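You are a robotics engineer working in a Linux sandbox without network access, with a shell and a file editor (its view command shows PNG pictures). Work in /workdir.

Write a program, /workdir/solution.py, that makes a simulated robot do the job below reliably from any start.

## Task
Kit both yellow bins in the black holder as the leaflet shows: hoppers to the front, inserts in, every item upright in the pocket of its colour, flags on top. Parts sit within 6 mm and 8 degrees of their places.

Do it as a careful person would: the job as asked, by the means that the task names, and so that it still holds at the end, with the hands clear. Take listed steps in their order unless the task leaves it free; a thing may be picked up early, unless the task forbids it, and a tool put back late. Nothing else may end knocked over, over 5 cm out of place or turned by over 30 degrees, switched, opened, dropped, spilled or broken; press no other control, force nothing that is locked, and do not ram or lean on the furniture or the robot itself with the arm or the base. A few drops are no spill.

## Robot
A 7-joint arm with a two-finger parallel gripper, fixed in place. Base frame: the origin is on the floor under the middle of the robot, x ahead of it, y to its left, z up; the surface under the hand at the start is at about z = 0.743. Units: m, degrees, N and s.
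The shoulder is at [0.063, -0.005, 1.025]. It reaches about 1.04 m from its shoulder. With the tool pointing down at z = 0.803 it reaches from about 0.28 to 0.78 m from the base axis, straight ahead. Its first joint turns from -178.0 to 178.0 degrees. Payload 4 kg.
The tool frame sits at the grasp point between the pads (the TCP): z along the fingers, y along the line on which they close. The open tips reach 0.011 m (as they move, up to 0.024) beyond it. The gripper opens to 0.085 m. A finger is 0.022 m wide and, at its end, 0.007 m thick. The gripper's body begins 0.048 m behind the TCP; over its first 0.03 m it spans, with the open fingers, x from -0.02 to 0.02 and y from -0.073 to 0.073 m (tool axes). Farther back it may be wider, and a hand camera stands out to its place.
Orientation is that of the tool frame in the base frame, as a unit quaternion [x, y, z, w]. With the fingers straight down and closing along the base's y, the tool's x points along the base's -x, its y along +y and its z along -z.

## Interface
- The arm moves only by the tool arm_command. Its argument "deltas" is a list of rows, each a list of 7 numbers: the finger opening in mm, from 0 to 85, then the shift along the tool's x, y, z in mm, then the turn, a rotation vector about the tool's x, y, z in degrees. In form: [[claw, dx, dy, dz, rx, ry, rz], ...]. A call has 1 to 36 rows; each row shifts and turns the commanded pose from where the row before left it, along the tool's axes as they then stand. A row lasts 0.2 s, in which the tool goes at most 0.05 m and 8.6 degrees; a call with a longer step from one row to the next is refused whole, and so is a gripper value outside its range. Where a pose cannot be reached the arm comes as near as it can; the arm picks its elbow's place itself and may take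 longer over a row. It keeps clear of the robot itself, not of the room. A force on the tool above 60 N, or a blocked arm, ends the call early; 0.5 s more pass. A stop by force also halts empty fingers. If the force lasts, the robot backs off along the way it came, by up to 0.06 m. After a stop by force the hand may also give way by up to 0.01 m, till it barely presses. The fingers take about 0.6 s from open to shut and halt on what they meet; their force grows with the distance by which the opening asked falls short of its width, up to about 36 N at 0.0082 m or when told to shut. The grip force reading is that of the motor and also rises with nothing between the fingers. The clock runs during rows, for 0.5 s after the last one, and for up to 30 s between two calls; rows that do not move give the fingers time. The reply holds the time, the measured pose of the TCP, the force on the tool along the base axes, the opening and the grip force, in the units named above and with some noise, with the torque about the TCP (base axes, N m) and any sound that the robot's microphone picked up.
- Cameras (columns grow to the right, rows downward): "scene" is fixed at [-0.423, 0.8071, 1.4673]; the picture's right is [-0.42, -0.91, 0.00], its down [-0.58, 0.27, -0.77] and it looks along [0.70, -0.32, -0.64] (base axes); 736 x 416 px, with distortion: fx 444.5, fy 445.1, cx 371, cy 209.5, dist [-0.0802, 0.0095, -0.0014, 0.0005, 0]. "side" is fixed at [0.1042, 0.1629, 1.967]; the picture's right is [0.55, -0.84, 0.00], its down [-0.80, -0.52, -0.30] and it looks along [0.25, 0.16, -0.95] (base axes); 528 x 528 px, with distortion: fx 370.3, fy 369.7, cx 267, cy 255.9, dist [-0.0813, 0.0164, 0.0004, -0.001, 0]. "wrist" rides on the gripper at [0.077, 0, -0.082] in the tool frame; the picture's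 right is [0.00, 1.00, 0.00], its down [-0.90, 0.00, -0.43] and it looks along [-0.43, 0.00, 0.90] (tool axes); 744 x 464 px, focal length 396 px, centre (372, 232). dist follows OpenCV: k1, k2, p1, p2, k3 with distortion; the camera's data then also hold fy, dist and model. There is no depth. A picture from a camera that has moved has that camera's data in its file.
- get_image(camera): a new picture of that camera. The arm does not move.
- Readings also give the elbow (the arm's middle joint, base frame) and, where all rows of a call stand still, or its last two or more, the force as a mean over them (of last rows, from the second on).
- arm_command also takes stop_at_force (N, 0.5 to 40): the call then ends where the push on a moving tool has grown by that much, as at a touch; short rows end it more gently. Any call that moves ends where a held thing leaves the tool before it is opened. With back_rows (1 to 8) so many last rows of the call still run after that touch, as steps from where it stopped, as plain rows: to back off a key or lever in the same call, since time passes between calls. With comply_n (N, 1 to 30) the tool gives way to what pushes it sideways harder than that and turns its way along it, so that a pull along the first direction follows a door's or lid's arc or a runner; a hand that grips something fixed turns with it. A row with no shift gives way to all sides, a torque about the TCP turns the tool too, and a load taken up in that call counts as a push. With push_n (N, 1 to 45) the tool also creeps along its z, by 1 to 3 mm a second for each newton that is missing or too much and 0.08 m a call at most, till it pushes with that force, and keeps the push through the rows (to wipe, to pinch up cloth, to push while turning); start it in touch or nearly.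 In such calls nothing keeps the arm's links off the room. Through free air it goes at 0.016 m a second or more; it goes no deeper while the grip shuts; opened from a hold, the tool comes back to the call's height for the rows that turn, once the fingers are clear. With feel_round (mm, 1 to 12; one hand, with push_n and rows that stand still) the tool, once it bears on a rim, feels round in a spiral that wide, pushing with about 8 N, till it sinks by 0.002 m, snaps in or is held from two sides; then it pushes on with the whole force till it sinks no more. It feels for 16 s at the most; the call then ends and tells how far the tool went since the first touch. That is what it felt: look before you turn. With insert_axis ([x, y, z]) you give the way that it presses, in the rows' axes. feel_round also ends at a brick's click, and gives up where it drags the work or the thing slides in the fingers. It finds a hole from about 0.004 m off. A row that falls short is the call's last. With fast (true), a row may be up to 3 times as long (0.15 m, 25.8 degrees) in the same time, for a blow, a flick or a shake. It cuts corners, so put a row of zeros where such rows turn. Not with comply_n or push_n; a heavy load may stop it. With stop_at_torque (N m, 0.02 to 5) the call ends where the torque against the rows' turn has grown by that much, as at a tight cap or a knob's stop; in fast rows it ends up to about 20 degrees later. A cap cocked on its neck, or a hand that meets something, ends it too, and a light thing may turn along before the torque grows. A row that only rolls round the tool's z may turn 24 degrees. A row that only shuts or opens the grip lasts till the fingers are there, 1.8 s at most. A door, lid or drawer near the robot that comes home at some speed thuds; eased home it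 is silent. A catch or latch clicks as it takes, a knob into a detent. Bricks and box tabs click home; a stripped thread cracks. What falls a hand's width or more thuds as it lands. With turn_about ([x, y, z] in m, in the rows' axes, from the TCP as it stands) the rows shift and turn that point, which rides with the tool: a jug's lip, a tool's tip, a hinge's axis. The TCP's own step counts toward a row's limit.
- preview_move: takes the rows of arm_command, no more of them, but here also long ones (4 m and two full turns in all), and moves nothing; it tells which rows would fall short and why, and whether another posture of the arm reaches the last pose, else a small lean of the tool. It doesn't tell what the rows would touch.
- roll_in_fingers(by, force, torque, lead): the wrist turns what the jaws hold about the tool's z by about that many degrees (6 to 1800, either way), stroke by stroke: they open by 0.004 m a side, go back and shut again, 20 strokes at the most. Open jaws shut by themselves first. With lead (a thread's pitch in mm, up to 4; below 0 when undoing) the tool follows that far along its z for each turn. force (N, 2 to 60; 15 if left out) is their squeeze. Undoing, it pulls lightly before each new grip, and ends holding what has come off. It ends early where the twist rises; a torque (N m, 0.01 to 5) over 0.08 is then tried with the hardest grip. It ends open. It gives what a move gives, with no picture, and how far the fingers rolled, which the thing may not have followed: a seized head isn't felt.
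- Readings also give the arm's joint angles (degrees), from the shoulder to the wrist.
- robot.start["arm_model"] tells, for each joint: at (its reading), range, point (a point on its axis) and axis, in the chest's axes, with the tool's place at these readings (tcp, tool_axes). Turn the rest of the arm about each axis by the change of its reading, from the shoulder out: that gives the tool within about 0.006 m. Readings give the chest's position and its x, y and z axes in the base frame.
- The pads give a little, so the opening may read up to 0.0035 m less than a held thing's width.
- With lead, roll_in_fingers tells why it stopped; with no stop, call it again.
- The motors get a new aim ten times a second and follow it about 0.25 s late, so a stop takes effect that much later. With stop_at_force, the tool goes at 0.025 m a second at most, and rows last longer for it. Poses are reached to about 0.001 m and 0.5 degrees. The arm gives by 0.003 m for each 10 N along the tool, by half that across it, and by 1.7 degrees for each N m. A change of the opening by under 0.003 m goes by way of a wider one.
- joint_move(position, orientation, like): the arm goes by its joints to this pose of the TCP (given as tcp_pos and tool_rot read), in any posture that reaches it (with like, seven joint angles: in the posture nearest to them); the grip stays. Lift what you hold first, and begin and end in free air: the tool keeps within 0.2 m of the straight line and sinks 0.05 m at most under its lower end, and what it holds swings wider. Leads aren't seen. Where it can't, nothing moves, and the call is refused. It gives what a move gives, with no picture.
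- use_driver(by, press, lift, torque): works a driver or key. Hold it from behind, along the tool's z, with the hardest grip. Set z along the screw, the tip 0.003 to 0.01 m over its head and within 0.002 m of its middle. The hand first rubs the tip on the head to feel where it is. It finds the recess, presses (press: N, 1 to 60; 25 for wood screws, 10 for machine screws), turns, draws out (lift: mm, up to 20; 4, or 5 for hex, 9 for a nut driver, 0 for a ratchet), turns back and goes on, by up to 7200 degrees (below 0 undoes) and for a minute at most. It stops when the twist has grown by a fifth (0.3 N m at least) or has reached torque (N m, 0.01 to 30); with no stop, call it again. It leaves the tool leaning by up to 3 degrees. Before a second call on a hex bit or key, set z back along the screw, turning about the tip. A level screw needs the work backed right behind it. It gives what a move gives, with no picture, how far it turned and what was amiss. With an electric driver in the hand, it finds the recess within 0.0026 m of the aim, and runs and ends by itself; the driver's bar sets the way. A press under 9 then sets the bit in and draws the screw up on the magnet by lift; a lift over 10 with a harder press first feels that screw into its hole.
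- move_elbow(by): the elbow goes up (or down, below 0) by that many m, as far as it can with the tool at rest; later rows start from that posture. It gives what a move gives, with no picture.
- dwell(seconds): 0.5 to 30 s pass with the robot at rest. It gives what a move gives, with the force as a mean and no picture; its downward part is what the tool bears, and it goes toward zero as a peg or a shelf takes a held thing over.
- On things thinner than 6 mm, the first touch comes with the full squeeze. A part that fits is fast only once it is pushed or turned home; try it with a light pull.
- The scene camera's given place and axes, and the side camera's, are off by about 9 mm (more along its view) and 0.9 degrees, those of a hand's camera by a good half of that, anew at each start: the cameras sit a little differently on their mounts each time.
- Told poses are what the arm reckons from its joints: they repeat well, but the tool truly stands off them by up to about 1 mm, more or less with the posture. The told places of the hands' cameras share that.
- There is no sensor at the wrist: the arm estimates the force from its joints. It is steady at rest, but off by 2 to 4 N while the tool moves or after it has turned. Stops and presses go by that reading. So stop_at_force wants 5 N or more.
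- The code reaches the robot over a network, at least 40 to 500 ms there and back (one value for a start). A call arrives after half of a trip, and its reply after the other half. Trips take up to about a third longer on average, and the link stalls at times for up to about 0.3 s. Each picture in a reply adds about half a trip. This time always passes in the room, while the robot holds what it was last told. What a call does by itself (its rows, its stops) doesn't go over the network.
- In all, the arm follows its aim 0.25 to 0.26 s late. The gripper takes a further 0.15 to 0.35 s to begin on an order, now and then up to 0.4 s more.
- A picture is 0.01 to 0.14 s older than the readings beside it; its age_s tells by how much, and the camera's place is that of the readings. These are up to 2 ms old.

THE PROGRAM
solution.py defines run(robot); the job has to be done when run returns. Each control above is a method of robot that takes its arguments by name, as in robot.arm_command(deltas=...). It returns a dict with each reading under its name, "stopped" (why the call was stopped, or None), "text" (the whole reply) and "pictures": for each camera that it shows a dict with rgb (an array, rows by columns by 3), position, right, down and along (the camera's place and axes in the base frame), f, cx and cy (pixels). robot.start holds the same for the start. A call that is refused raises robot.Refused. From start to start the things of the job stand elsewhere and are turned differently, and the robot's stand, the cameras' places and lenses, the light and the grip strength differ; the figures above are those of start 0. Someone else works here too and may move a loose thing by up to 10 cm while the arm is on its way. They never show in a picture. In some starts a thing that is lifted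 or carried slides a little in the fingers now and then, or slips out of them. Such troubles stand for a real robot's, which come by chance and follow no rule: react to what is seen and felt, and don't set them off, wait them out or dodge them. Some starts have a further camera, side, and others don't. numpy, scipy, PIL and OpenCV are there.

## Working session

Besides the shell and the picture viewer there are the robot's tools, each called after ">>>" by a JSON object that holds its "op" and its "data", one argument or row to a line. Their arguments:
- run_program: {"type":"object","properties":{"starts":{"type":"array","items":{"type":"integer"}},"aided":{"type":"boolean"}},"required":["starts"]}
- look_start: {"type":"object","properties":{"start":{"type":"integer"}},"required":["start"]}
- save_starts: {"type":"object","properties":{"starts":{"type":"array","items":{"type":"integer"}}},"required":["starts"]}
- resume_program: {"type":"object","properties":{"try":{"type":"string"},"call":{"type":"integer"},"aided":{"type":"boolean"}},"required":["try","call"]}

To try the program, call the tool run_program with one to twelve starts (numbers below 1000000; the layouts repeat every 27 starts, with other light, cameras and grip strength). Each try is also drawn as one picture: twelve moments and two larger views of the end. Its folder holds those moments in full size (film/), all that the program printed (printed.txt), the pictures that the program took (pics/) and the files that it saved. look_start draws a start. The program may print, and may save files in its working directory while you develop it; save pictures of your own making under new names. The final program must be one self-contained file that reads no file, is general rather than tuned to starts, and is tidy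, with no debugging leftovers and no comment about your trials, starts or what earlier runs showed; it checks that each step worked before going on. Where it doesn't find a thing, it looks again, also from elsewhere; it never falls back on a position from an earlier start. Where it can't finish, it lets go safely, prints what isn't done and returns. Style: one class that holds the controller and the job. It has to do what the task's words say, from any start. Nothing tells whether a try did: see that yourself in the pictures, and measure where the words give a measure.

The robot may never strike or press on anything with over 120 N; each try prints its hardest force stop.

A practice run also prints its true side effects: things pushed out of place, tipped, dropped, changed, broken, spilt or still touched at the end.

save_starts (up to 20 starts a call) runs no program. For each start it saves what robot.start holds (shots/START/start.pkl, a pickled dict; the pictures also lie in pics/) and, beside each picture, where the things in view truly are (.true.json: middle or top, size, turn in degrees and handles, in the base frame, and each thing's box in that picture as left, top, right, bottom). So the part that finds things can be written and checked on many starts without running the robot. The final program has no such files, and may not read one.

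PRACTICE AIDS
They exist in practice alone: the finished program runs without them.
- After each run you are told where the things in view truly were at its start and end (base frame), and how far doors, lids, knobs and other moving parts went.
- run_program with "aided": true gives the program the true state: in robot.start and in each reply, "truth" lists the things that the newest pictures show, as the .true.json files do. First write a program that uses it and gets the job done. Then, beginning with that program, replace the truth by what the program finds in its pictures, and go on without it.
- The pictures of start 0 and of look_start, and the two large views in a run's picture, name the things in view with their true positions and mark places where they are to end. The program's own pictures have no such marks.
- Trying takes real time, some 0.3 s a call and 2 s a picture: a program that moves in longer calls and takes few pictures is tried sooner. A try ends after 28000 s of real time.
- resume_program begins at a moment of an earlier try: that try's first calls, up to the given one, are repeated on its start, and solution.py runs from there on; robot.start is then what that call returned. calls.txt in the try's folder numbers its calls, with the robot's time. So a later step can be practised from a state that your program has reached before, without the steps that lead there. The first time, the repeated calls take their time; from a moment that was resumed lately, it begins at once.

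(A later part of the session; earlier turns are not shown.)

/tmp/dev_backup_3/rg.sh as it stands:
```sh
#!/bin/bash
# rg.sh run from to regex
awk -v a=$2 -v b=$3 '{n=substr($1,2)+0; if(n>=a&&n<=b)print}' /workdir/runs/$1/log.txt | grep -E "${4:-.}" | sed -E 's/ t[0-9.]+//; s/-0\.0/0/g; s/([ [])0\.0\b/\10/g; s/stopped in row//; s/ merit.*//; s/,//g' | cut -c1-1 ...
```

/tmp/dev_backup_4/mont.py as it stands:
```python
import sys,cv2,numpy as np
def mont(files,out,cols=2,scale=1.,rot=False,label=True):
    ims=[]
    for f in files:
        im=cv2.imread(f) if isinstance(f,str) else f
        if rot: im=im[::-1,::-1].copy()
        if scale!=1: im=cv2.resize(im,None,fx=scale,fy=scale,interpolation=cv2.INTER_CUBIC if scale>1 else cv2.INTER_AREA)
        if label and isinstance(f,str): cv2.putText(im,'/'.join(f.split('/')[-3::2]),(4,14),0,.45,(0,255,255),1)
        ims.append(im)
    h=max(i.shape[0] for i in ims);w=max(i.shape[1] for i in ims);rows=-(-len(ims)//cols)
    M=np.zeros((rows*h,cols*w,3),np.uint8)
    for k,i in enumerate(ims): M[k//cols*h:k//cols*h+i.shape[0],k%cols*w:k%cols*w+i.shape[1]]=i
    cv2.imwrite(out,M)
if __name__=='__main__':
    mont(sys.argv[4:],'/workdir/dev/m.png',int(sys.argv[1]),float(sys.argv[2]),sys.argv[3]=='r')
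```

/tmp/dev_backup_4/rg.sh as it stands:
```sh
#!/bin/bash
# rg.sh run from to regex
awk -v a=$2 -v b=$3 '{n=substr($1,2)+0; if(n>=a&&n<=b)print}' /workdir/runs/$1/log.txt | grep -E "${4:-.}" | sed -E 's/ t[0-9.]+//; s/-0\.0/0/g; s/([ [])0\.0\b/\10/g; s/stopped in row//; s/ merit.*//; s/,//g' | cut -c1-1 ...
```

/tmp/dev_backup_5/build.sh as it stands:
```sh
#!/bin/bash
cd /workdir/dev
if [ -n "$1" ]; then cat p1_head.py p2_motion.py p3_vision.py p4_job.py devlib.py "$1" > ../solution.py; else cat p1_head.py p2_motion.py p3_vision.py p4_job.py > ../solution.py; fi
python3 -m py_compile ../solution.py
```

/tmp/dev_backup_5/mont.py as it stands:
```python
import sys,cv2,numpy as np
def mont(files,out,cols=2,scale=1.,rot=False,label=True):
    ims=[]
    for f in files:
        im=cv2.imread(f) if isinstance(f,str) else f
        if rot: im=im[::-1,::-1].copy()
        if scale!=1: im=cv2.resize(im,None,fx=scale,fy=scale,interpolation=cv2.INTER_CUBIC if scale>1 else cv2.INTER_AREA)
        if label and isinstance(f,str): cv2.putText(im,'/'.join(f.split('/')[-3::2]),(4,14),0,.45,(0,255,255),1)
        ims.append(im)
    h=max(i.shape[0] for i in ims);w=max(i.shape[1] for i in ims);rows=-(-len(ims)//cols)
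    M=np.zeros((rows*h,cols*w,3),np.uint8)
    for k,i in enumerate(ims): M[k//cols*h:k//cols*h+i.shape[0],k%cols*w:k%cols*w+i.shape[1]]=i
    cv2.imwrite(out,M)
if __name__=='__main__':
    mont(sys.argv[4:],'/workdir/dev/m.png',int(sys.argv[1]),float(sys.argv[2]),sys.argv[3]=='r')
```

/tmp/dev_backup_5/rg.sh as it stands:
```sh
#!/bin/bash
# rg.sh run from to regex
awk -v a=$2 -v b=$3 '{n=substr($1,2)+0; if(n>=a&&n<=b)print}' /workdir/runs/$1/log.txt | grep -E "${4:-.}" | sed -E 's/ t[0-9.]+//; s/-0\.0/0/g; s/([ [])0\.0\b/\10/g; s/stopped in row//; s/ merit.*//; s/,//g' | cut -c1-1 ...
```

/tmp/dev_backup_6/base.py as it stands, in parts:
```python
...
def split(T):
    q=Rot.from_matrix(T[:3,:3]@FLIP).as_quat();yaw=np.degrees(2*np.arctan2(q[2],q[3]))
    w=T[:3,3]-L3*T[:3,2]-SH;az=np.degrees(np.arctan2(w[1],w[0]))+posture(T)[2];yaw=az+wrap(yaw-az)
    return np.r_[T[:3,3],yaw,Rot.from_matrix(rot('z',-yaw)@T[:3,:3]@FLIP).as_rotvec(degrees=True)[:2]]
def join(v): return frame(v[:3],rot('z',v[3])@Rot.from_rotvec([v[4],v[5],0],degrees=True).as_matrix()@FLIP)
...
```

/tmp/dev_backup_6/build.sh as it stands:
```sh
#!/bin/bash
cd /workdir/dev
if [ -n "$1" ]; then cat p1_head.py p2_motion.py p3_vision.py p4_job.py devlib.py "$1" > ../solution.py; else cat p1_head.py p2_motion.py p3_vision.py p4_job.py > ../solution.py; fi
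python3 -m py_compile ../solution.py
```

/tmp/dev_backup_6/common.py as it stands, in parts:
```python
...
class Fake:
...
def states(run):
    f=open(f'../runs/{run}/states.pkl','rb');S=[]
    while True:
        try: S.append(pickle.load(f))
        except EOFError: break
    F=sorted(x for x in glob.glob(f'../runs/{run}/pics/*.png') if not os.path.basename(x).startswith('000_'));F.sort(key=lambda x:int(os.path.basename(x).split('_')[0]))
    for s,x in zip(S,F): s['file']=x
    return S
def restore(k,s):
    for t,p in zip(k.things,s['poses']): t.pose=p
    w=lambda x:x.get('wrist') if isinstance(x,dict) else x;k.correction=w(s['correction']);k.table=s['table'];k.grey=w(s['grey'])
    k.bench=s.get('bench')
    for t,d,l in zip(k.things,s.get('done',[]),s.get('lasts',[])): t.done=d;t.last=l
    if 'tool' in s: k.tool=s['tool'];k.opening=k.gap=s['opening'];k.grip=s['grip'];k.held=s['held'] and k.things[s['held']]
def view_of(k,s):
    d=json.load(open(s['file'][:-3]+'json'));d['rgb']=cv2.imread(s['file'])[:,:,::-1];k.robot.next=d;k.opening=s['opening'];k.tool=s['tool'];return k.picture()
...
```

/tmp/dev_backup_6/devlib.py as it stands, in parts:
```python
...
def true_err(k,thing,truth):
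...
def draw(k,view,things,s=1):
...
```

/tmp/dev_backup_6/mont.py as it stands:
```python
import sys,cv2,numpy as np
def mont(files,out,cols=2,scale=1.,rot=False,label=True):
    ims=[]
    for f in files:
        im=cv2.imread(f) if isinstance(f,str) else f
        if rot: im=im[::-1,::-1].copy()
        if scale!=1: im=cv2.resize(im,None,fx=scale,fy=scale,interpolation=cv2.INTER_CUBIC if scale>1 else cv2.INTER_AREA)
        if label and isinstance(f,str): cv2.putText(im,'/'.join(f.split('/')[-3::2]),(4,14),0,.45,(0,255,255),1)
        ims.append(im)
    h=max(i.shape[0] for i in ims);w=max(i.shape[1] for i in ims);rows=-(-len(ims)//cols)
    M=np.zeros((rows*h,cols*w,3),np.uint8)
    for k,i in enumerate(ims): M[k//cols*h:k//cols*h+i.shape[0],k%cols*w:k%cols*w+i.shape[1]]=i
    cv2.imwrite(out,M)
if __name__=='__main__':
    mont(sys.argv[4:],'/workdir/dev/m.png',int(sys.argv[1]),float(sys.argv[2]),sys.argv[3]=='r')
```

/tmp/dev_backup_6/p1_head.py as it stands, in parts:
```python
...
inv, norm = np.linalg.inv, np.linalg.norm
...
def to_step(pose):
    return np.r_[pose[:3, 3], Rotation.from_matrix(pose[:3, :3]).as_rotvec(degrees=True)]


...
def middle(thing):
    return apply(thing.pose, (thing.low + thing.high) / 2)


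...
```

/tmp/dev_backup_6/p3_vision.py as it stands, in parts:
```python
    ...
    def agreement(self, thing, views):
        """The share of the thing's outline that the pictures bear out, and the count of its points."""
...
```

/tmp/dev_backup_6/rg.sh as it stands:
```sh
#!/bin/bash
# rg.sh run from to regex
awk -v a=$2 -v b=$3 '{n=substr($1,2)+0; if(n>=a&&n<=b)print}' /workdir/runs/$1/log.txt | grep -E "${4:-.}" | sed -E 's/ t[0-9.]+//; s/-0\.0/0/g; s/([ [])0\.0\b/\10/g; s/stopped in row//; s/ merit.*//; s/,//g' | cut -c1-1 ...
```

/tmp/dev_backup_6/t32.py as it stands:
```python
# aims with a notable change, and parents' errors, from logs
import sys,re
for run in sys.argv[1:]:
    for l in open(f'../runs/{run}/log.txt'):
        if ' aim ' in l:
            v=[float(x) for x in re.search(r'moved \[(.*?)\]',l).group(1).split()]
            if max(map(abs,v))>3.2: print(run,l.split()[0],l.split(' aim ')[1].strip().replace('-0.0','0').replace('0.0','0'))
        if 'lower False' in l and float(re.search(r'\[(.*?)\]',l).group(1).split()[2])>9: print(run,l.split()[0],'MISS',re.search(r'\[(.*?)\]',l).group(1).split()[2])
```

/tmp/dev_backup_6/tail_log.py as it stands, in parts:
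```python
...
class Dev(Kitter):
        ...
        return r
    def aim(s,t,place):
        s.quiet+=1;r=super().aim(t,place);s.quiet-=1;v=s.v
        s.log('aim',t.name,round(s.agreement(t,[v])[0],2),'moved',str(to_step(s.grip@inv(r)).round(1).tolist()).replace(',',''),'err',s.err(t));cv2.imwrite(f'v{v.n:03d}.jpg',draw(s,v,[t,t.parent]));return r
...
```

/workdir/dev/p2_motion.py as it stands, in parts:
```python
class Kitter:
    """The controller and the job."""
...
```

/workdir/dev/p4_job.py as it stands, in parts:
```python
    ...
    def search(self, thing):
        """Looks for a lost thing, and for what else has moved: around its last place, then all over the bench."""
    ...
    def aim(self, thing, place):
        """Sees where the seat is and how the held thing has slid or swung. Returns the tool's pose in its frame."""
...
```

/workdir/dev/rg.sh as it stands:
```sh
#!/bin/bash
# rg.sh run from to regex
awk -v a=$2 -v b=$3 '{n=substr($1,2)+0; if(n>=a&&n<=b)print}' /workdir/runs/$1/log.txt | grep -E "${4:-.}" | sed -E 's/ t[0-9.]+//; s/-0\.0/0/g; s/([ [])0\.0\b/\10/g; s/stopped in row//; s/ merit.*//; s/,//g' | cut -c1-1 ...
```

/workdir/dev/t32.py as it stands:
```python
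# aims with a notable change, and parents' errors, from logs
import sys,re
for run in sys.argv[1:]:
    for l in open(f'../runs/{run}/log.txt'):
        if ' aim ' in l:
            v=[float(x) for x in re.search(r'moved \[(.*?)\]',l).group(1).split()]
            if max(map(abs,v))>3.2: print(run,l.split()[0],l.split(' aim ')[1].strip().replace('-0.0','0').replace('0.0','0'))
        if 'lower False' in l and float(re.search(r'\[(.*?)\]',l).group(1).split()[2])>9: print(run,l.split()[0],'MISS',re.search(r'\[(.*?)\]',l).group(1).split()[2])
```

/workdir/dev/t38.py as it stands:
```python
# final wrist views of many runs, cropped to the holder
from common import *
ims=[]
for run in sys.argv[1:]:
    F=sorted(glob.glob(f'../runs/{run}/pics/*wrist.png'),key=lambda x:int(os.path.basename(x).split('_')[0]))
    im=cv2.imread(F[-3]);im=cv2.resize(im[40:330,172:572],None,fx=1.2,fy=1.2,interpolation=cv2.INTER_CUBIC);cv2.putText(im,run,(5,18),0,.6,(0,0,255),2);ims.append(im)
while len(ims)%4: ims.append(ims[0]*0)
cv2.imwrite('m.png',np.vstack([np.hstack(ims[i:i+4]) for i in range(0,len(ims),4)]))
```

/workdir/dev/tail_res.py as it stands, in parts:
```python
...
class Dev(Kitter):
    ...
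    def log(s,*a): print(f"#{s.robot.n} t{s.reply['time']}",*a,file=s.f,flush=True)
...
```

```bash
cd /workdir/dev; ./rg.sh 032_start90 20 50 | grep -v 'fit shows' | cut -c1-170 | tail -42; sed -n 22,36p ../runs/032_start90/calls.txt; grep -h -B4 "SLIP yellow" ../runs/0*/log.txt | grep -E "SLIP|fingers" | cut -c1-150; grep -c "SLIP yellow" ../runs/0*/log.txt | grep -v ':0'
```

```text
#24 fit find_standing steel anchor 0.77 moved [0 0.2 0 0 0 0] err 
#24 fit find_standing steel anchor 0.77 moved [0.1 0.1 0 0 0 0] err 
#24 fit find_standing steel anchor 0.77 moved [0.1 0.1 0 0 0 0] err 
#24 fit find_standing steel anchor 0.77 moved [0.2 0 0 0 0 0] err 
#24 fit find_standing steel anchor 0.77 moved [0.1 -0.1 0 0 0 0] err 
#24 fit find_standing steel anchor 0.77 moved [0.1 -0.1 0 0 0 0] err 
#24 fit find_standing steel anchor 0.77 moved [0 -0.2 0 0 0 0] err 
#24 fit find_standing steel anchor 0.77 moved [-0.1 -0.1 0 0 0 0] err 
#24 fit find_standing steel anchor 0.77 moved [-0.1 -0.1 0 0 0 0] err 
#24 find white cartridge 0.75 
#24 find orange can 0.78 
#24 find brown carton 0.87 
#24 find pink carton 0.88 
#24 fit find_standing red flag 0 moved [0 0 0 0 0 0] err 
#24 fit find_standing red flag 0 moved [0 0 0 0 0 0] err 
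#24 fit find_standing red flag 0.79 moved [-0.4 -0.4 0 0 0 0] err 
#24 fit find_standing red flag 0.79 moved [0.4 0.4 0 0 0 0] err 
#24 fit find_standing green flag 0.69 moved [-0.1 -0.3 0 0 0 0] err 
#24 fit find_standing green flag 0.69 moved [0.1 0.3 0 0 0 0] err 
#24 SURVEY [-1.6   3.49 -3.64  0.43  0.15  0.1 ] 741.3 missing [] real 199
#24 PICK yellow bin tilt 0 at [ 66. -12.] w 11 depth 0 cant 0 z 119 lean 0 final True
#25 fingers 29.0 29.7 0.2 
#27 fit confirm yellow bin 0.85 moved [-0.7 0.1 0 0 0 0.2] err 
#28 move pick True  [0 -0.2 -0.5 -0.2 0.3 0] F [-2.7 7.3 -10.1] 29.7
#29 fit confirm yellow bin 0.81 moved [-0.3 0 0 0 0 0] err 
#30 move pick True  [0.1 -0.3 0.5 0.2 0.1 0] F [-0.9 0.7 2.0] 29.7
#31 fit confirm yellow bin 0.75 moved [-0.2 -0.1 0 0 0 0] err 
#32 fingers 1 11.3 32.7 
#33 move pick True  [-0.2 -0.2 -0.4 -0.6 -0.1 0] F [-0.6 0.8 -1.2] 11.3
#34 LOSE read yellow bin 
#35 SLIP yellow bin  6: the held thing left the tool; the commanded pose is now the measured one tool [ 410.  449. 1043.] []
#35 SAY yellow bin: slipped out of the fingers
#36 move withdraw True  [0 -0.2 -0.8 -0.1 0 0] F [-0.6 0.8 0.3] 0
#37 fingers 85.0 85.1 0.1 
#45 LOSE recheck pink carton 
#45 fit locate yellow bin 0.01 moved [-0.6 -0.6 0 0 0 0.5] err 
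#45 find yellow bin 0.54 
#45 find yellow bin 0.64 
#45 fit locate pink carton 0 moved [-0.4 -0.2 0 0 0 0.1] err 
#45 find pink carton None 
#45 find pink carton None 
#45 fingers 85.0 85.1 0 
22 54.8 s get_image
23 56.5 s joint_move
24 56.6 s get_image
25 88.6 s arm_command
26 96.2 s joint_move
27 96.4 s get_image
28 98.6 s arm_command
29 98.8 s get_image
30 102.0 s arm_command
31 102.2 s get_image
32 104.2 s arm_command
33 106.1 s arm_command
34 108.2 s arm_command
35 108.5 s get_image
36 109.7 s arm_command
#48 t137.3 fingers 1 11.8 27.1 
#51 t141.2 SLIP yellow bin stopped in row 6: the held thing left the tool; the commanded pose is now the measured one tool [ 462. -572. 1026.] [('kit 
#39 t114.7 fingers 1 11.2 19.8 
#41 t117.0 SLIP yellow bin stopped in row 6: the held thing left the tool; the commanded pose is now the measured one tool [130. 556. 910.] []
#37 t128.8 SLIP yellow bin None tool [ 458.  305. 1025.] []
#86 t282.9 fingers 1 11.3 27.9 
#88 t285.3 SLIP yellow bin stopped in row 6: the held thing left the tool; the commanded pose is now the measured one tool [705.   1. 911.] []
#369 t993.6 fingers 1 11.3 27.8 
#371 t995.9 SLIP yellow bin stopped in row 6: the held thing left the tool; the commanded pose is now the measured one tool [688. -17. 909.] []
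#70 t188.2 fingers 1 11.5 39.7 
#72 t190.5 SLIP yellow bin stopped in row 6: the held thing left the tool; the commanded pose is now the measured one tool [802. -39. 912.] []
#90 t259.6 fingers 1 11.5 40.2 
#92 t262.0 SLIP yellow bin stopped in row 6: the held thing left the tool; the commanded pose is now the measured one tool [801. -40. 911.] []
#63 t204.4 fingers 1 11.3 28.0 
#65 t206.4 SLIP yellow bin None tool [ -8. 716. 911.] []
#30 t98.2 fingers 1 11.6 26.5 
#32 t100.0 SLIP yellow bin None tool [-10. 729. 911.] []
#32 t104.2 fingers 1 11.3 32.7 
#35 t108.2 SLIP yellow bin stopped in row 6: the held thing left the tool; the commanded pose is now the measured one tool [ 410.  449. 1043.] []
../runs/013_start1/log.txt:1
../runs/013_start2/log.txt:1
../runs/016_start10/log.txt:1
../runs/020_start19/log.txt:2
../runs/026_start61/log.txt:2
../runs/032_start85/log.txt:1
../runs/032_start87/log.txt:1
../runs/032_start90/log.txt:1
```

View /workdir/runs/032_start90/film.png

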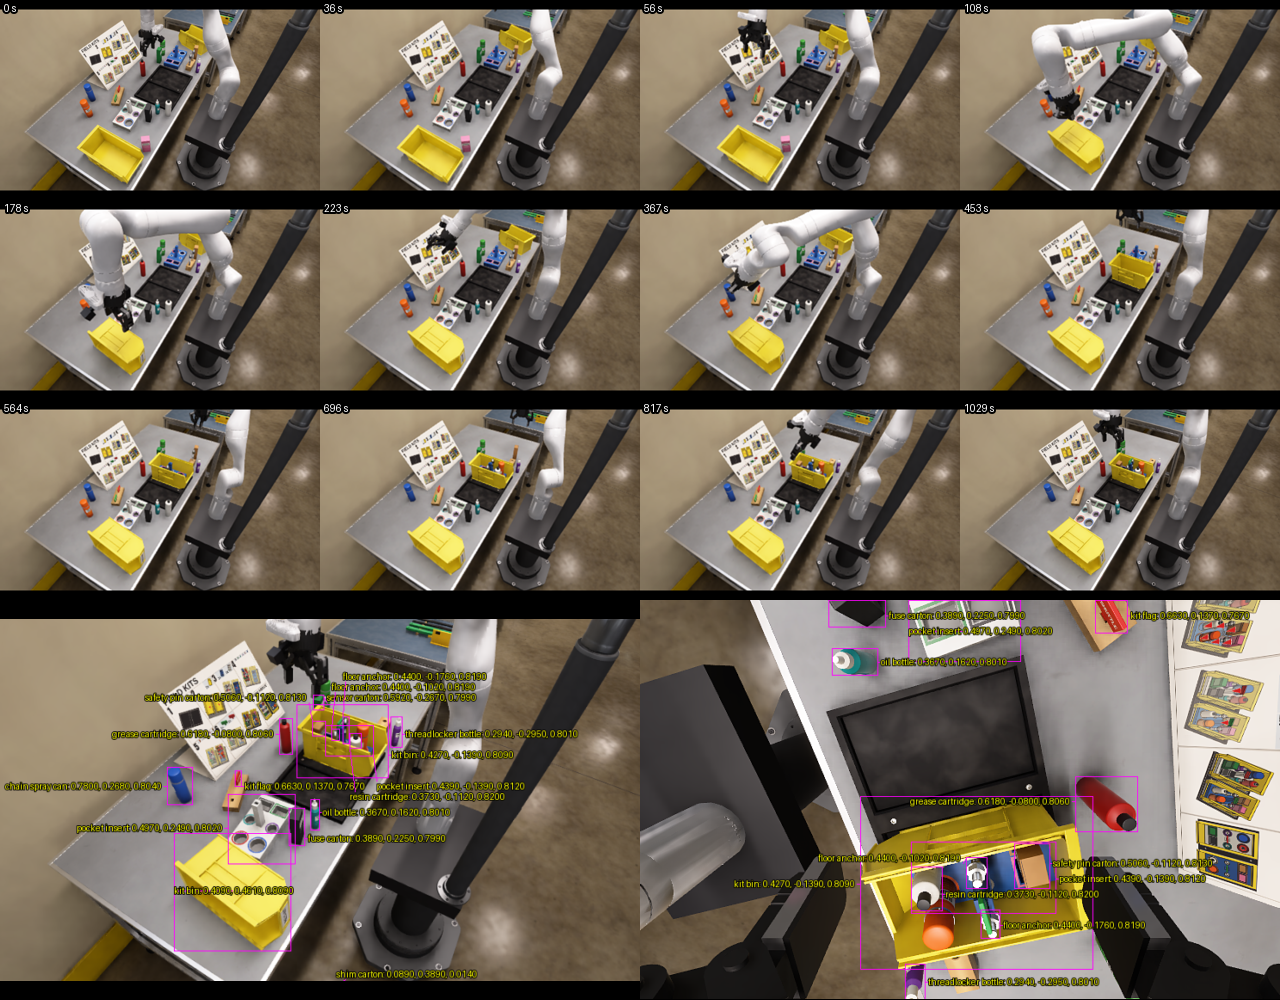

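```bash
cd /workdir/dev; grep -h "SLIP yellow" ../runs/013_start1/log.txt | cut -c100-300; grep -A40 "SLIP yellow" ../runs/013_start1/log.txt | grep -E "find yellow|PICK|SAY" | head -5 | cut -c1-170; grep -B14 -A40 "SLIP yellow" ../runs/016_start10/log.txt | grep -E "find yellow|PICK|SAY|aim" | head -6| cut -c1-170; grep -B14 "SLIP yellow" ../runs/013_start1/log.txt | grep PICK; echo; for f in ../runs/0*/log.txt; do grep -H SLIP $f | sed -E 's/..\/runs\///; s/\/log.txt:/ /; s/stopped in row|the held thing left the tool; the commanded pose is now the measured one//g; s/\] \[.*/]/' ; done | awk '{print $1,$5,$6,$(NF)}' | tr '\n' ';'; cat > t41.py <<'E'
from common import *
k=Kitter(Fake(9));S=states('032_start90');s=[s for s in S if s['call']>45][0];restore(k,s);k.held=None
t=k.bins[0];print();print(t.pose.round(2),middle(t))
V=[view_of(k,s) for s in S if 37<s['call']<=45]
for i,v in enumerate(V): cv2.imwrite(f'/tmp/c{i}.png',draw(k,v,[t]))
E
python3 t41.py; python3 mont.py 2 1 4 /tmp/c0.png /tmp/c1.png /tmp/c2.png /tmp/c3.png
```

```text
w the measured one tool [ 462. -572. 1026.] [('kit bin', [0.472, -0.564, 0.824], 22), ('safety pin carton', [0.366, -0.449, 0.782], 67)]
#51 t141.2 SAY yellow bin: slipped out of the fingers
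#59 t162.1 find yellow bin 0.25 
#80 t219.8 find yellow bin 0.16 
#90 t239.9 find yellow bin 0.18 
#100 t261.1 find yellow bin 0.17 
#24 t69.2 PICK yellow bin tilt 0 at [ 66. -12.] w 11 len 24 lean 0 final True merit 2 -1 real 167
#37 t128.8 SAY yellow bin: slipped out of the fingers
#47 t151.4 find yellow bin 0.73 [-0.3 0.4 0.1 0.5 0.0 0.0]
#47 t151.4 PICK yellow bin tilt 0 at [ 66. -12.] w 11 len 24 lean 0 final True merit 2 -2 real 246
#59 t190.7 fit aim yellow bin 0.63 moved [-0.2 0.1 0.5 0.1 0.2 -0.2] err [-1.7 0.4 -0.5 -0.3 1.7 2.0]
#59 t190.7 fit aim yellow bin 0.46 moved [0.3 -1.3 -0.3 -0.6 -0.1 0.1] err [2.4 0.2 -1.0 -0.2 5.1 2.0]
#41 t122.8 PICK yellow bin tilt 20 at [-66. -12.] w 11 final True merit -1 -2 real 100

013_start0 teal bottle 904.];013_start0 brown carton 1020.];013_start0 brown carton 1020.];013_start1 yellow bin 1026.];013_start2 yellow bin 910.];015_start21 black carton 1016.];015_start6 brown carton 902.];016_start0 steel anchor 937.];016_start1 white insert 1021.];016_start1 white cartridge 901.];016_start1 brown carton 1017.];016_start10 yellow bin 1025.];016_start10 steel anchor 1044.];016_start10 orange can 1020.];016_start10 pink carton 1012.];016_start5 purple bottle 1018.];016_start5 blue can 1018.];016_start5 steel anchor 1042.];016_start5 red flag 950.];016_start7 blue can 909.];016_start7 white insert 1017.];016_start7 red cartridge 1014.];016_start7 green carton 1020.];016_start7 white cartridge 902.];016_start9 teal bottle 1016.];016_start9 black carton 1013.];016_start9 white cartridge 1012.];016_start9 green flag 957.];017_start10 steel anchor 1042.];017_start10 orange can 1021.];017_start10 brown carton 1012.];017_start12 red cartridge 1014.];017_start12 green carton 1012.];017_start12 red flag 950.];017_start5 blue insert 1024.];017_start5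 purple bottle 1014.];017_start5 blue can 1019.];017_start5 green carton 1023.];017_start5 steel anchor 1043.];017_start5 pink carton 1016.];017_start5 purple bottle 820.];017_start5 green flag 949.];017_start9 teal bottle 1016.];017_start9 black carton 1012.];017_start9 orange can 1021.];019_start10 steel anchor 1043.];019_start12 green carton 1011.];019_start12 red flag 950.];019_start12 green flag 952.];019_start15 steel anchor 1044.];019_start15 green flag 950.];019_start17 steel anchor 1044.];019_start17 steel anchor 1045.];019_start17 steel anchor 936.];019_start17 green flag 952.];019_start17 green flag 935.];019_start17 green flag 868.];019_start5 white insert 1021.];019_start5 blue can 1019.];019_start5 steel anchor 1041.];019_start5 red flag 950.];019_start9 black carton 1012.];019_start9 steel anchor 1043.];019_start9 green flag 957.];020_start19 yellow bin 911.];020_start19 yellow bin 909.];023_start25 white insert 1021.];023_start25 brown carton 902.];024_start19 orange can 909.];024_start42 teal bottle 904.];026_start55 orange can 1040.];026_start61 yellow bin 912.];026_start61 yellow bin 911.];026_start61 black carton 929.];026_start61 white cartridge 901.];026_start61 orange can 908.];027_start66 red cartridge 901.];027_start66 green flag 847.];028_start68 purple bottle 1032.];028_start69 white insert 907.];028_start70 red cartridge 903.];028_start70 red cartridge 902.];028_start70 white cartridge 902.];028_start75 orange can 1038.];030_start79 purple bottle 1034.];030_start79 orange can 1039.];030_start82 black carton 1032.];032_start85 yellow bin 911.];032_start85 red cartridge 901.];032_start87 yellow bin 911.];032_start90 yellow bin 1043.];032_start90 brown carton 1033.];032_start90 brown carton 1034.];
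[[  0.     0.99   0.13 413.43]
 [ -0.    -0.13   0.99 392.84]
 [  1.    -0.     0.   812.26]
 [  0.     0.     0.     1.  ]] [409.98223674 456.98670723 812.25853461]
```

View /workdir/dev/m.png

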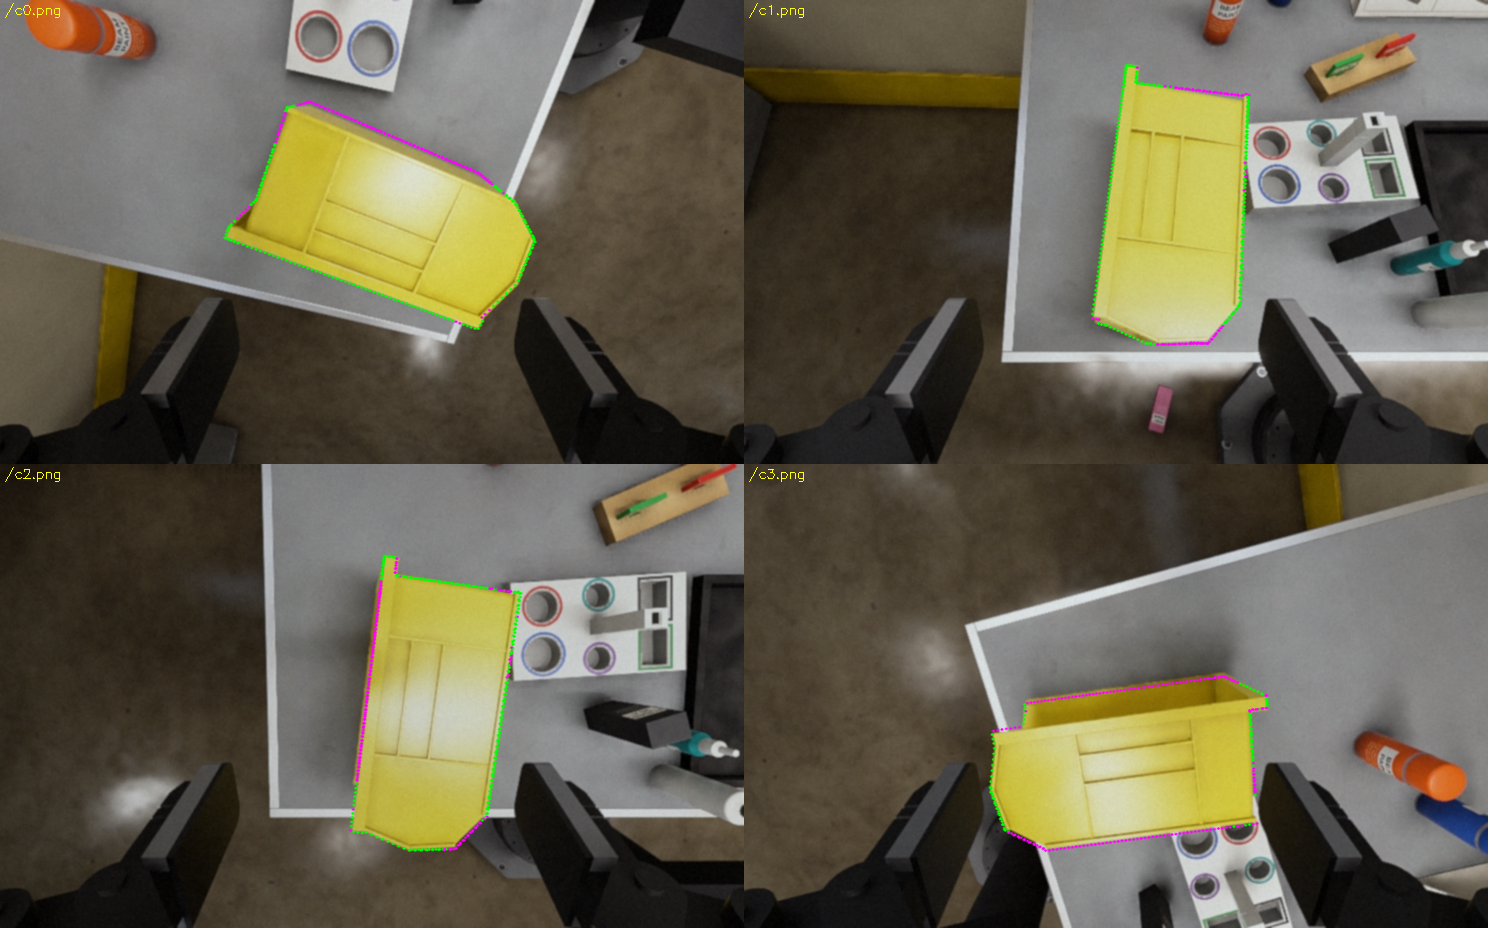

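```bash
cd /workdir/dev; sed -i "s/^    def aim(s,t,place):/    def find_standing(s,*a): s.quiet+=1;super().find_standing(*a);s.quiet-=1\n    def aim(s,t,place):/" tail_log.py; ./build.sh tail_log.py; python3 t32.py $(ls ../runs | grep ^032_) | cut -c1-150; grep -H -A1 "move press" ../runs/032*/log.txt | cut -c9-190; python3 t38.py $(ls ../runs | grep ^032_)
```

```text
032_start87 #449 MISS 16.9
032_start89 #74 green carton 0.95 moved [0.4 -0.5 -18.8 -0.2 0 0] err
032_start89 #76 green carton 0.95 moved [0.5 -0.5 -18.7 -0.3 0 0.1] err
032_start89 #78 MISS 20.7
032_start89 #253 black carton 0.85 moved [3.8 -0.1 -7.8 0 -2.9 0] err
032_start89 #255 black carton 0.86 moved [3.7 0.1 -7.6 0 -2.9 0] err
032_start89 #257 MISS 10.2
032_start89 #392 red flag 0.86 moved [-4.1 0.1 -1.4 0 4.9 -0.1] err
032_start89 #397 MISS 23.0
032_start90 #143 blue insert 0.99 moved [-0.8 -0.3 -4.6 -0.1 0 -0.2] err
032_start90 #145 blue insert 0.99 moved [-0.8 -0.3 -4.6 -0.1 0 -0.1] err
032_start90 #345 green flag 0.92 moved [0.9 0.1 -3.3 0.1 0 -0.1] err
032_start90 #347 green flag 0.91 moved [0.9 0 -3.3 0.1 0 0] err
032_start91 #75 yellow bin 0.7 moved [0.1 -8.3 -7.4 -4.3 -0.5 -0.4] err
032_start91 #78 yellow bin 0.72 moved [-1.4 21.6 -32.8 9.4 0.7 0] err
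032_start91 #81 yellow bin 0.73 moved [0.8 -8.5 -7.4 -4.3 -0.6 -0.3] err
032_start91 #84 yellow bin 0.71 moved [-0.9 21.8 -32.9 9.5 0.6 0.2] err
032_start91 #87 yellow bin 0.73 moved [0.9 -8.5 -7.4 -4.3 -0.6 -0.3] err
032_start91 #90 yellow bin 0.71 moved [-0.8 21.8 -32.9 9.5 0.6 0.3] err
032_start91 #93 yellow bin 0.73 moved [0.9 -8.5 -7.4 -4.3 -0.6 -0.3] err
032_start91 #96 yellow bin 0.71 moved [-0.9 21.7 -32.9 9.4 0.6 0.3] err
032_start91 #99 yellow bin 0.73 moved [0.9 -8.5 -7.4 -4.3 -0.6 -0.3] err
032_start91 #102 yellow bin 0.7 moved [0.8 -8.5 -7.4 -4.3 -0.6 -0.3] err
032_start91 #104 MISS 14.4
032_start91 #169 blue insert 0.99 moved [-0.7 0.1 -29.6 0 0 -0.3] err
032_start91 #171 blue insert 0.98 moved [-1.4 -0.5 -29.5 -0.2 0 -0.2] err
032_start91 #173 MISS 32.1
032_start91 #189 purple bottle 0.96 moved [-1.5 0.1 -3.8 0 0 0] err
032_start91 #191 purple bottle 0.92 moved [-1.7 0 -3.7 0 0 0] err
032_start91 #288 black carton 0.94 moved [0 -0.2 -3.5 -0.1 0 0] err
032_start91 #368 orange can 0.84 moved [1.1 -0.1 -16.9 0 -0.8 0] err
032_start91 #370 orange can 0.9 moved [0.1 0 -22.4 0 0 0] err
032_start91 #372 MISS 25.9
032_start91 #431 MISS 20.1
032_start87/log.txt:#450 t1036.9 move press False stopped in row 2: it sank and bears again, or is held from two sides [-0.7 -0.1 -14.2 0.4 -0.0 -0.3] F [0.2, -0.2, -1.7] 6.0
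032_start87/log.txt-#451 t1038.5 fingers 13.0 12.7 0.2 

032_start89/log.txt:#398 t814.1 move press False stopped in row 2: it sank and bears again, or is held from two sides [-4.1 2.8 -15.2 0.1 0.3 -0.1] F [0.2, -0.3, 1.0] 5.9
032_start89/log.txt-#399 t815.7 fingers 13.0 12.7 0.1 

032_start91/log.txt:#432 t1032.7 move press False stopped in row 2: it sank and bears again, or is held from two sides [-1.4 -3.4 -16.0 -0.1 0.1 -0.1] F [-0.6, -0.3, 2.9] 6.0
032_start91/log.txt-#433 t1034.3 fingers 13.0 12.8 0.0 
```

View /workdir/dev/m.png

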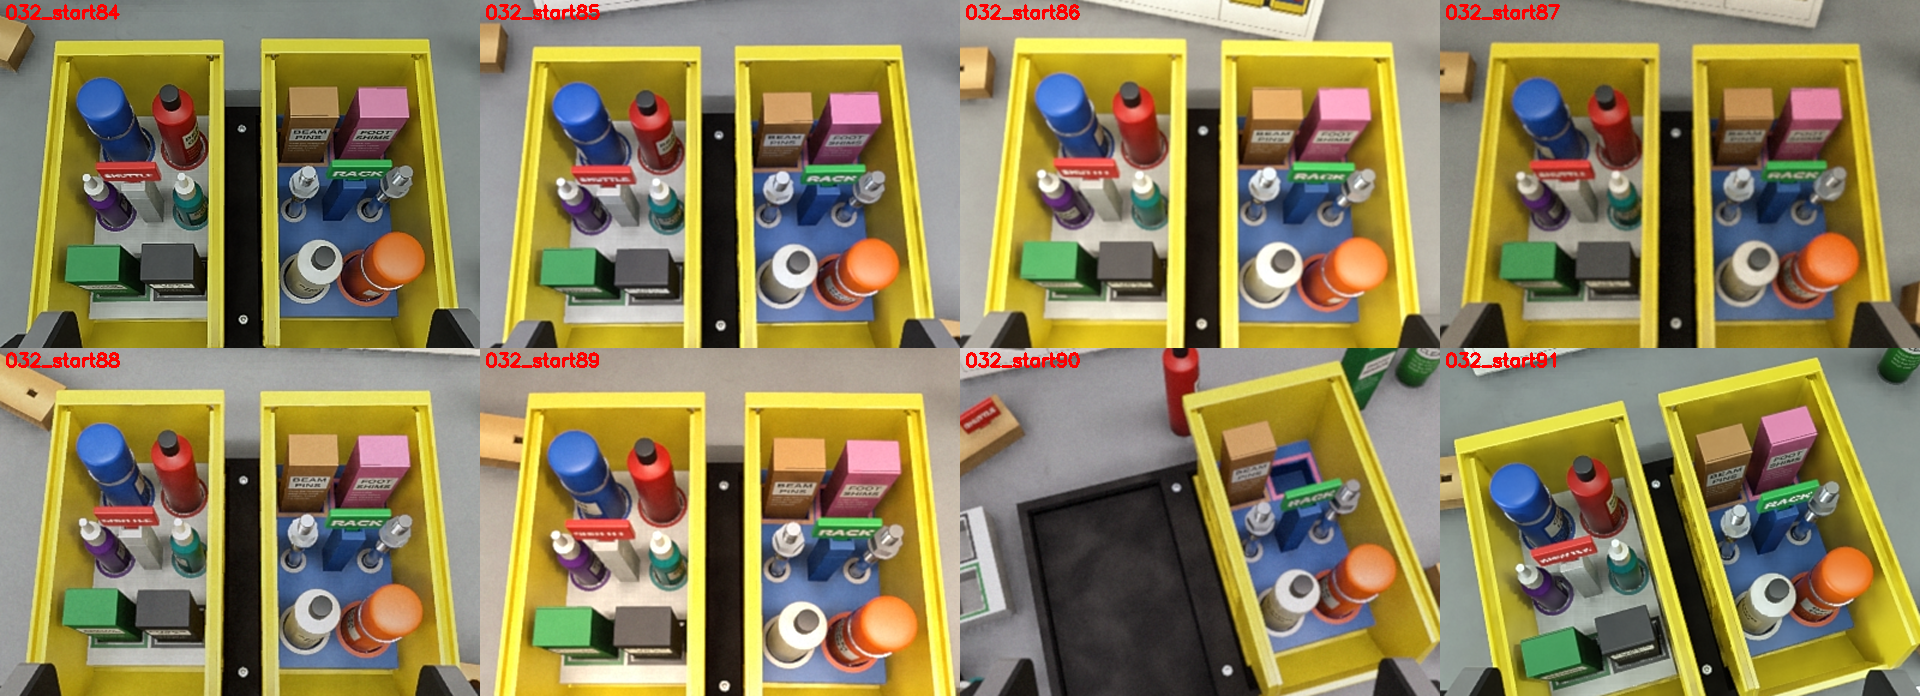

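```bash
cd /workdir/dev; ./rg.sh 032_start91 62 82 | cut -c1-150; ./rg.sh 032_start91 102 109 | cut -c1-150; cat t33.py; python3 mont.py 2 1 4 ../runs/032_start91/v075.jpg ../runs/032_start91/v078.jpg ../runs/032_start91/v099.jpg ../runs/032_start91/v102.jpg
```

```text
#62 fit shows blue can 0.9 moved [0.7 -0.8 0 0 0 0] err 
#62 PICK yellow bin tilt 20 at [ 35. 115.] w 14.5 depth 0 cant 0 z 121 lean 0 final True
#63 fingers 32.5 32.4 0 
#65 fit confirm yellow bin 0.7 moved [0.1 0.1 0 0 0 0.1] err 
#66 move pick True  [-0.5 -0.5 -0.5 -0.3 0.1 0.4] F [1.6 1.3 -0.4] 32.4
#67 fit confirm yellow bin 0.77 moved [0 -0.1 0 0 0 0] err 
#68 move pick True  [0.4 -0.1 0.5 0 0.1 -0.1] F [-1.8 -0.7 0.4] 32.4
#69 fit confirm yellow bin 0.58 moved [0 -0.1 0 0 0 0] err 
#70 fingers 4.5 14.8 35.1 
#71 move pick True  [0.7 0.5 -1.6 -0.6 0.1 -0.4] F [1.2 1.2 -4.0] 14.0
#72 move pick True  [0 -0.9 0.6 0 -0.1 0.2] F [-1.2 -0.7 -4.7] 14.0
#75 aim yellow bin 0.7 moved [0.1 -8.3 -7.4 -4.3 -0.5 -0.4] err 
#76 move put True  [-0.5 -0.1 -0.1 0.1 0.2 0.1] F [-0.3 -0.2 -4.1] 14.0
#77 move lower True  [-0.1 0.1 -0.6 0.3 -0.3 -0.2] F [-0.1 -0.8 -0.8] 14.0
#78 aim yellow bin 0.72 moved [-1.4 21.6 -32.8 9.4 0.7 0] err 
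#79 move put True  [0.5 -0.4 -0.2 0 0 0] F [0.9 0.4 -0.6] 14.0
#80 move put True  [-0.7 -0.7 0.1 0 0 -0.1] F [-1.4 -0.9 -1.2] 14.0
#81 aim yellow bin 0.73 moved [0.8 -8.5 -7.4 -4.3 -0.6 -0.3] err 
#82 move put True  [0.1 -0.1 0.6 -0.4 0.2 0.1] F [0.1 0.3 -2.2] 14.0
#102 aim yellow bin 0.7 moved [0.8 -8.5 -7.4 -4.3 -0.6 -0.3] err 
#103 move lower True  [0 0.1 0.1 0.3 -0.2 0.4] F [0.5 -1.1 -2.4] 14.0
#104 move lower False  12: force [-0.6 0 14.4 0.7 0.2 -0.1] F [-2.0 0.6 -3.7] 14.0
#105 fingers 21.5 21.6 0 
#106 move let_go True  [-0.4 0.8 -0.5 0 0 0] F [-1.7 1.3 -0.9] 21.6
#107 move put True  [0.4 -0.2 0.8 -0.2 -0.1 0.1] F [1.6 0.8 -0.5] 21.6
#108 fit shows yellow bin 0.44 moved [-0.1 1.2 0 0 0 0] err 
#108 LOSE put yellow bin 
#109 fingers 85.0 85.2 0.1 
from common import *
for a in sys.argv[1:]:
    run,c=a.split(':');k,v,s=at(run,int(c));t=k.held;k.picture=lambda:v;f=k.fit;R=[]
    def fit(t,*a,**kw):
        r=f(t,*a,**kw);R.append((round(r,2),to_step(k.grip@inv(v.hand.pose)@t.pose).round(1)[[0,2,4]].tolist()));return min(r,.7)
    k.fit=fit;k.aim(t,SimpleNamespace(final=False));print(a,R[:4],'...',sorted(R)[::-1][:5])
```

View /workdir/dev/m.png

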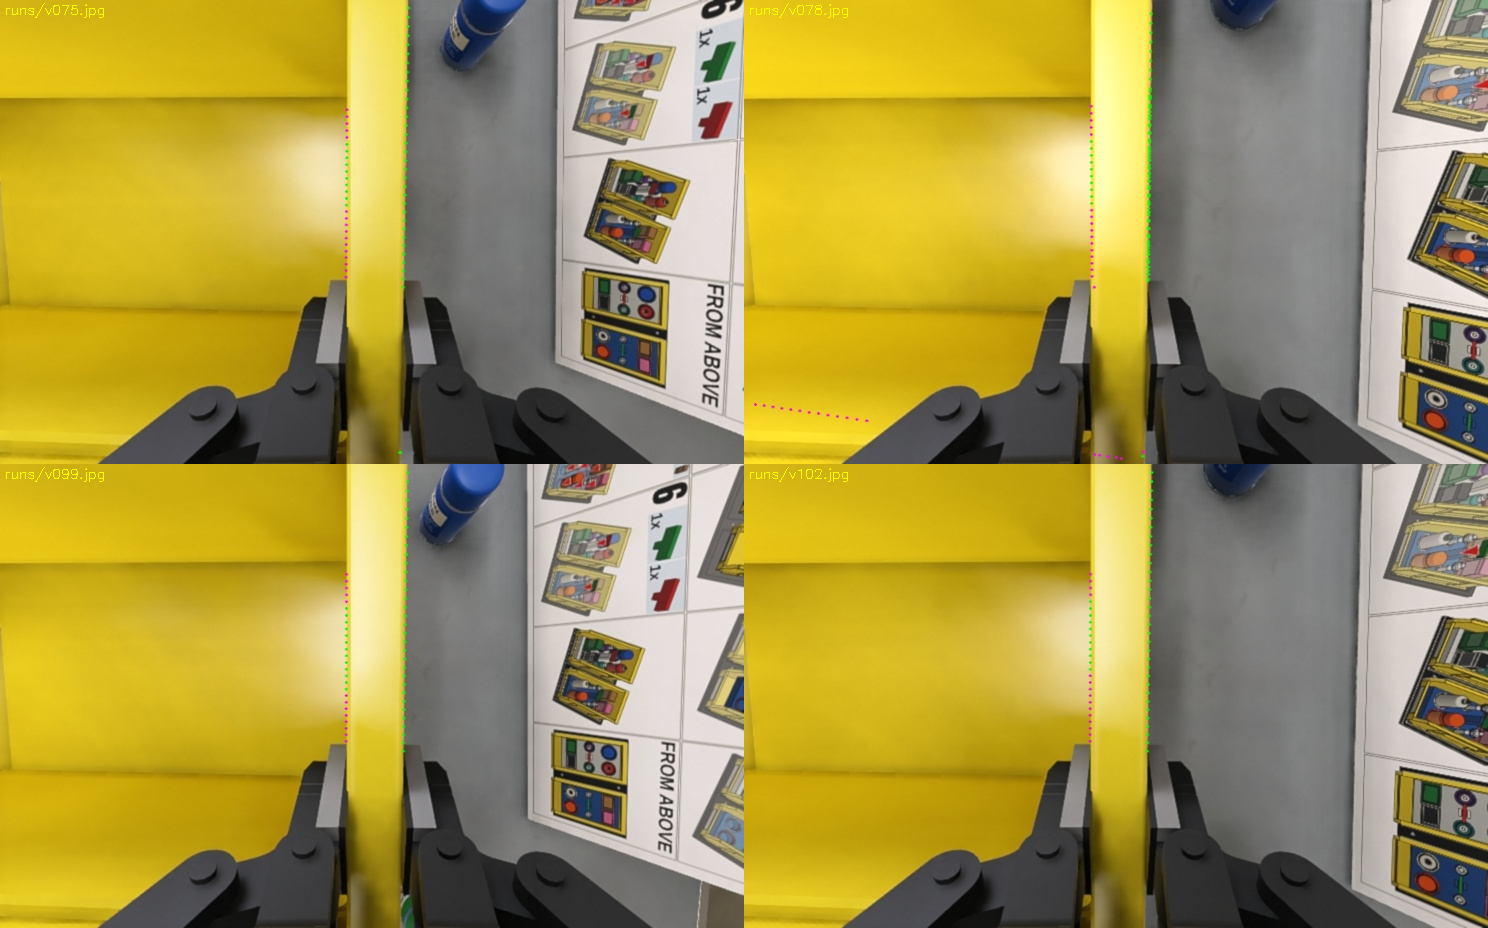

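```bash
cd /workdir/dev; cat > t42.py <<'E'
# replays the bins' aims
from common import *
import re
R=[]
for run in sys.argv[2:]:
    L=open(f'../runs/{run}/log.txt').readlines();S={s['call']:s for s in states(run)};k=Kitter(Fake(0));n=0
    for l in L:
        if 'PICK' in l: hold=' '.join(l.split()[5:]).split('depth')[0];n=0
        if ' aim yellow bin' in l and n<2 and re.search(sys.argv[1],hold):
            n+=1;c=int(l.split()[0][1:]);s=S[c];restore(k,s);k.__dict__.pop('picture',0);v=view_of(k,s);k.picture=lambda:v;t=k.held
            g=k.aim(t,SimpleNamespace(final=False));a=k.agreement(t,[v]);e=true_err(k,t,s['truth']);m=to_step(k.grip@inv(g)).round(1)
            if e: R.append([a[0],a[1],norm(e[:2]),abs(e[2]),abs(e[4]-e[5])])
            if '14.5' in hold or (e and norm(e[:3])>3.5): print(run,c,hold,round(a[0],2),a[1],m,e)
print(len(R),np.mean(R,0).round(2),np.max(R,0).round(2))
E
grep -l "PICK yellow.*w 14.5" ../runs/0[23]*/log.txt | cut -d/ -f3 | tr '\n' ' ' > /tmp/backs; cat /tmp/backs; echo; python3 t42.py '14.5' $(cat /tmp/backs) | sed 's/  */ /g'
```

```text
020_start29 026_start56 026_start59 027_start59 027_start64 027_start66 028_start75 030_start83 032_start86 032_start91 
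026_start59 57 tilt 30 at [ -0. 115.] w 14.5 0.45 139 [-1.2 0.2 -0. 0.1 0.2 -0.3] [-0.0, -0.5, 0.9, -0.3, 3.1, 3.0]
026_start59 59 tilt 30 at [ -0. 115.] w 14.5 0.57 119 [-1.1 0.4 -0.2 0.2 0.2 -0.1] [-0.6, -0.4, 1.0, -0.0, 0.3, 0.0]
027_start59 57 tilt 30 at [ -0. 115.] w 14.5 0.44 138 [-1.7 0.2 0.2 0.1 0.3 -0.3] [-0.2, -0.5, 0.4, -0.2, 2.8, 3.0]
027_start59 59 tilt 30 at [ -0. 115.] w 14.5 0.6 118 [-1.6 0.4 -0. 0.2 0.3 -0.2] [-0.4, -0.3, 1.0, -0.1, 0.4, 0.0]
027_start64 74 tilt 20 at [ 35. 115.] w 14.5 0.62 89 [ 0.3 -0.2 0.2 -0.1 -0.1 -0. ] [-0.3, -0.7, -1.0, -0.1, 2.7, 3.0]
027_start64 76 tilt 20 at [ 35. 115.] w 14.5 0.78 91 [ 0.8 -2.8 -5.2 -1.4 -0.2 0.1] [-1.9, -0.7, -6.1, 0.2, 1.5, 0.0]
027_start66 57 tilt 20 at [ -0. 115.] w 14.5 0.45 112 [-0.4 0.1 -0.2 0. 0.2 -0.2] [0.1, -0.9, 0.3, -0.2, 3.1, 3.0]
027_start66 59 tilt 20 at [ -0. 115.] w 14.5 0.54 100 [-0.2 0.4 -0.4 0.2 0.1 -0.1] [0.6, -0.4, -0.0, 0.1, 0.2, 0.0]
028_start75 144 tilt 20 at [ -0. 115.] w 14.5 0.42 124 [-0.1 -0.1 0.1 -0.1 0.1 -0.1] [0.5, -0.8, -0.3, -0.3, 2.8, 3.0]
028_start75 146 tilt 20 at [ -0. 115.] w 14.5 0.56 107 [-0.1 0.1 -0.1 0. 0.1 -0. ] [0.1, -0.8, -0.6, -0.2, 0.7, 1.0]
030_start83 74 tilt 45 at [ 0. 115.] w 14.5 0.86 76 [-1.4 0.4 -0.8 0.2 0.3 -0.1] None
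030_start83 76 tilt 45 at [ 0. 115.] w 14.5 0.87 77 [-1.4 0.5 -1. 0.2 0.3 -0.1] None
032_start86 57 tilt 30 at [ -0. 115.] w 14.5 0.48 86 [-1.3 0.3 0. 0.1 0.3 -0.3] None
032_start86 59 tilt 30 at [ -0. 115.] w 14.5 0.46 107 [-1.2 0.2 -0.2 0.2 0.2 -0.3] None
032_start91 75 tilt 20 at [ 35. 115.] w 14.5 0.7 61 [ 0.1 -8.3 -7.4 -4.3 -0.5 -0.4] None
032_start91 78 tilt 20 at [ 35. 115.] w 14.5 0.72 132 [ -1.4 21.6 -32.8 9.4 0.7 0. ] None
10 [ 0.54 113.7 0.84 1.16 0.36] [ 0.78 139. 2.02 6.1 1.5 ]
```

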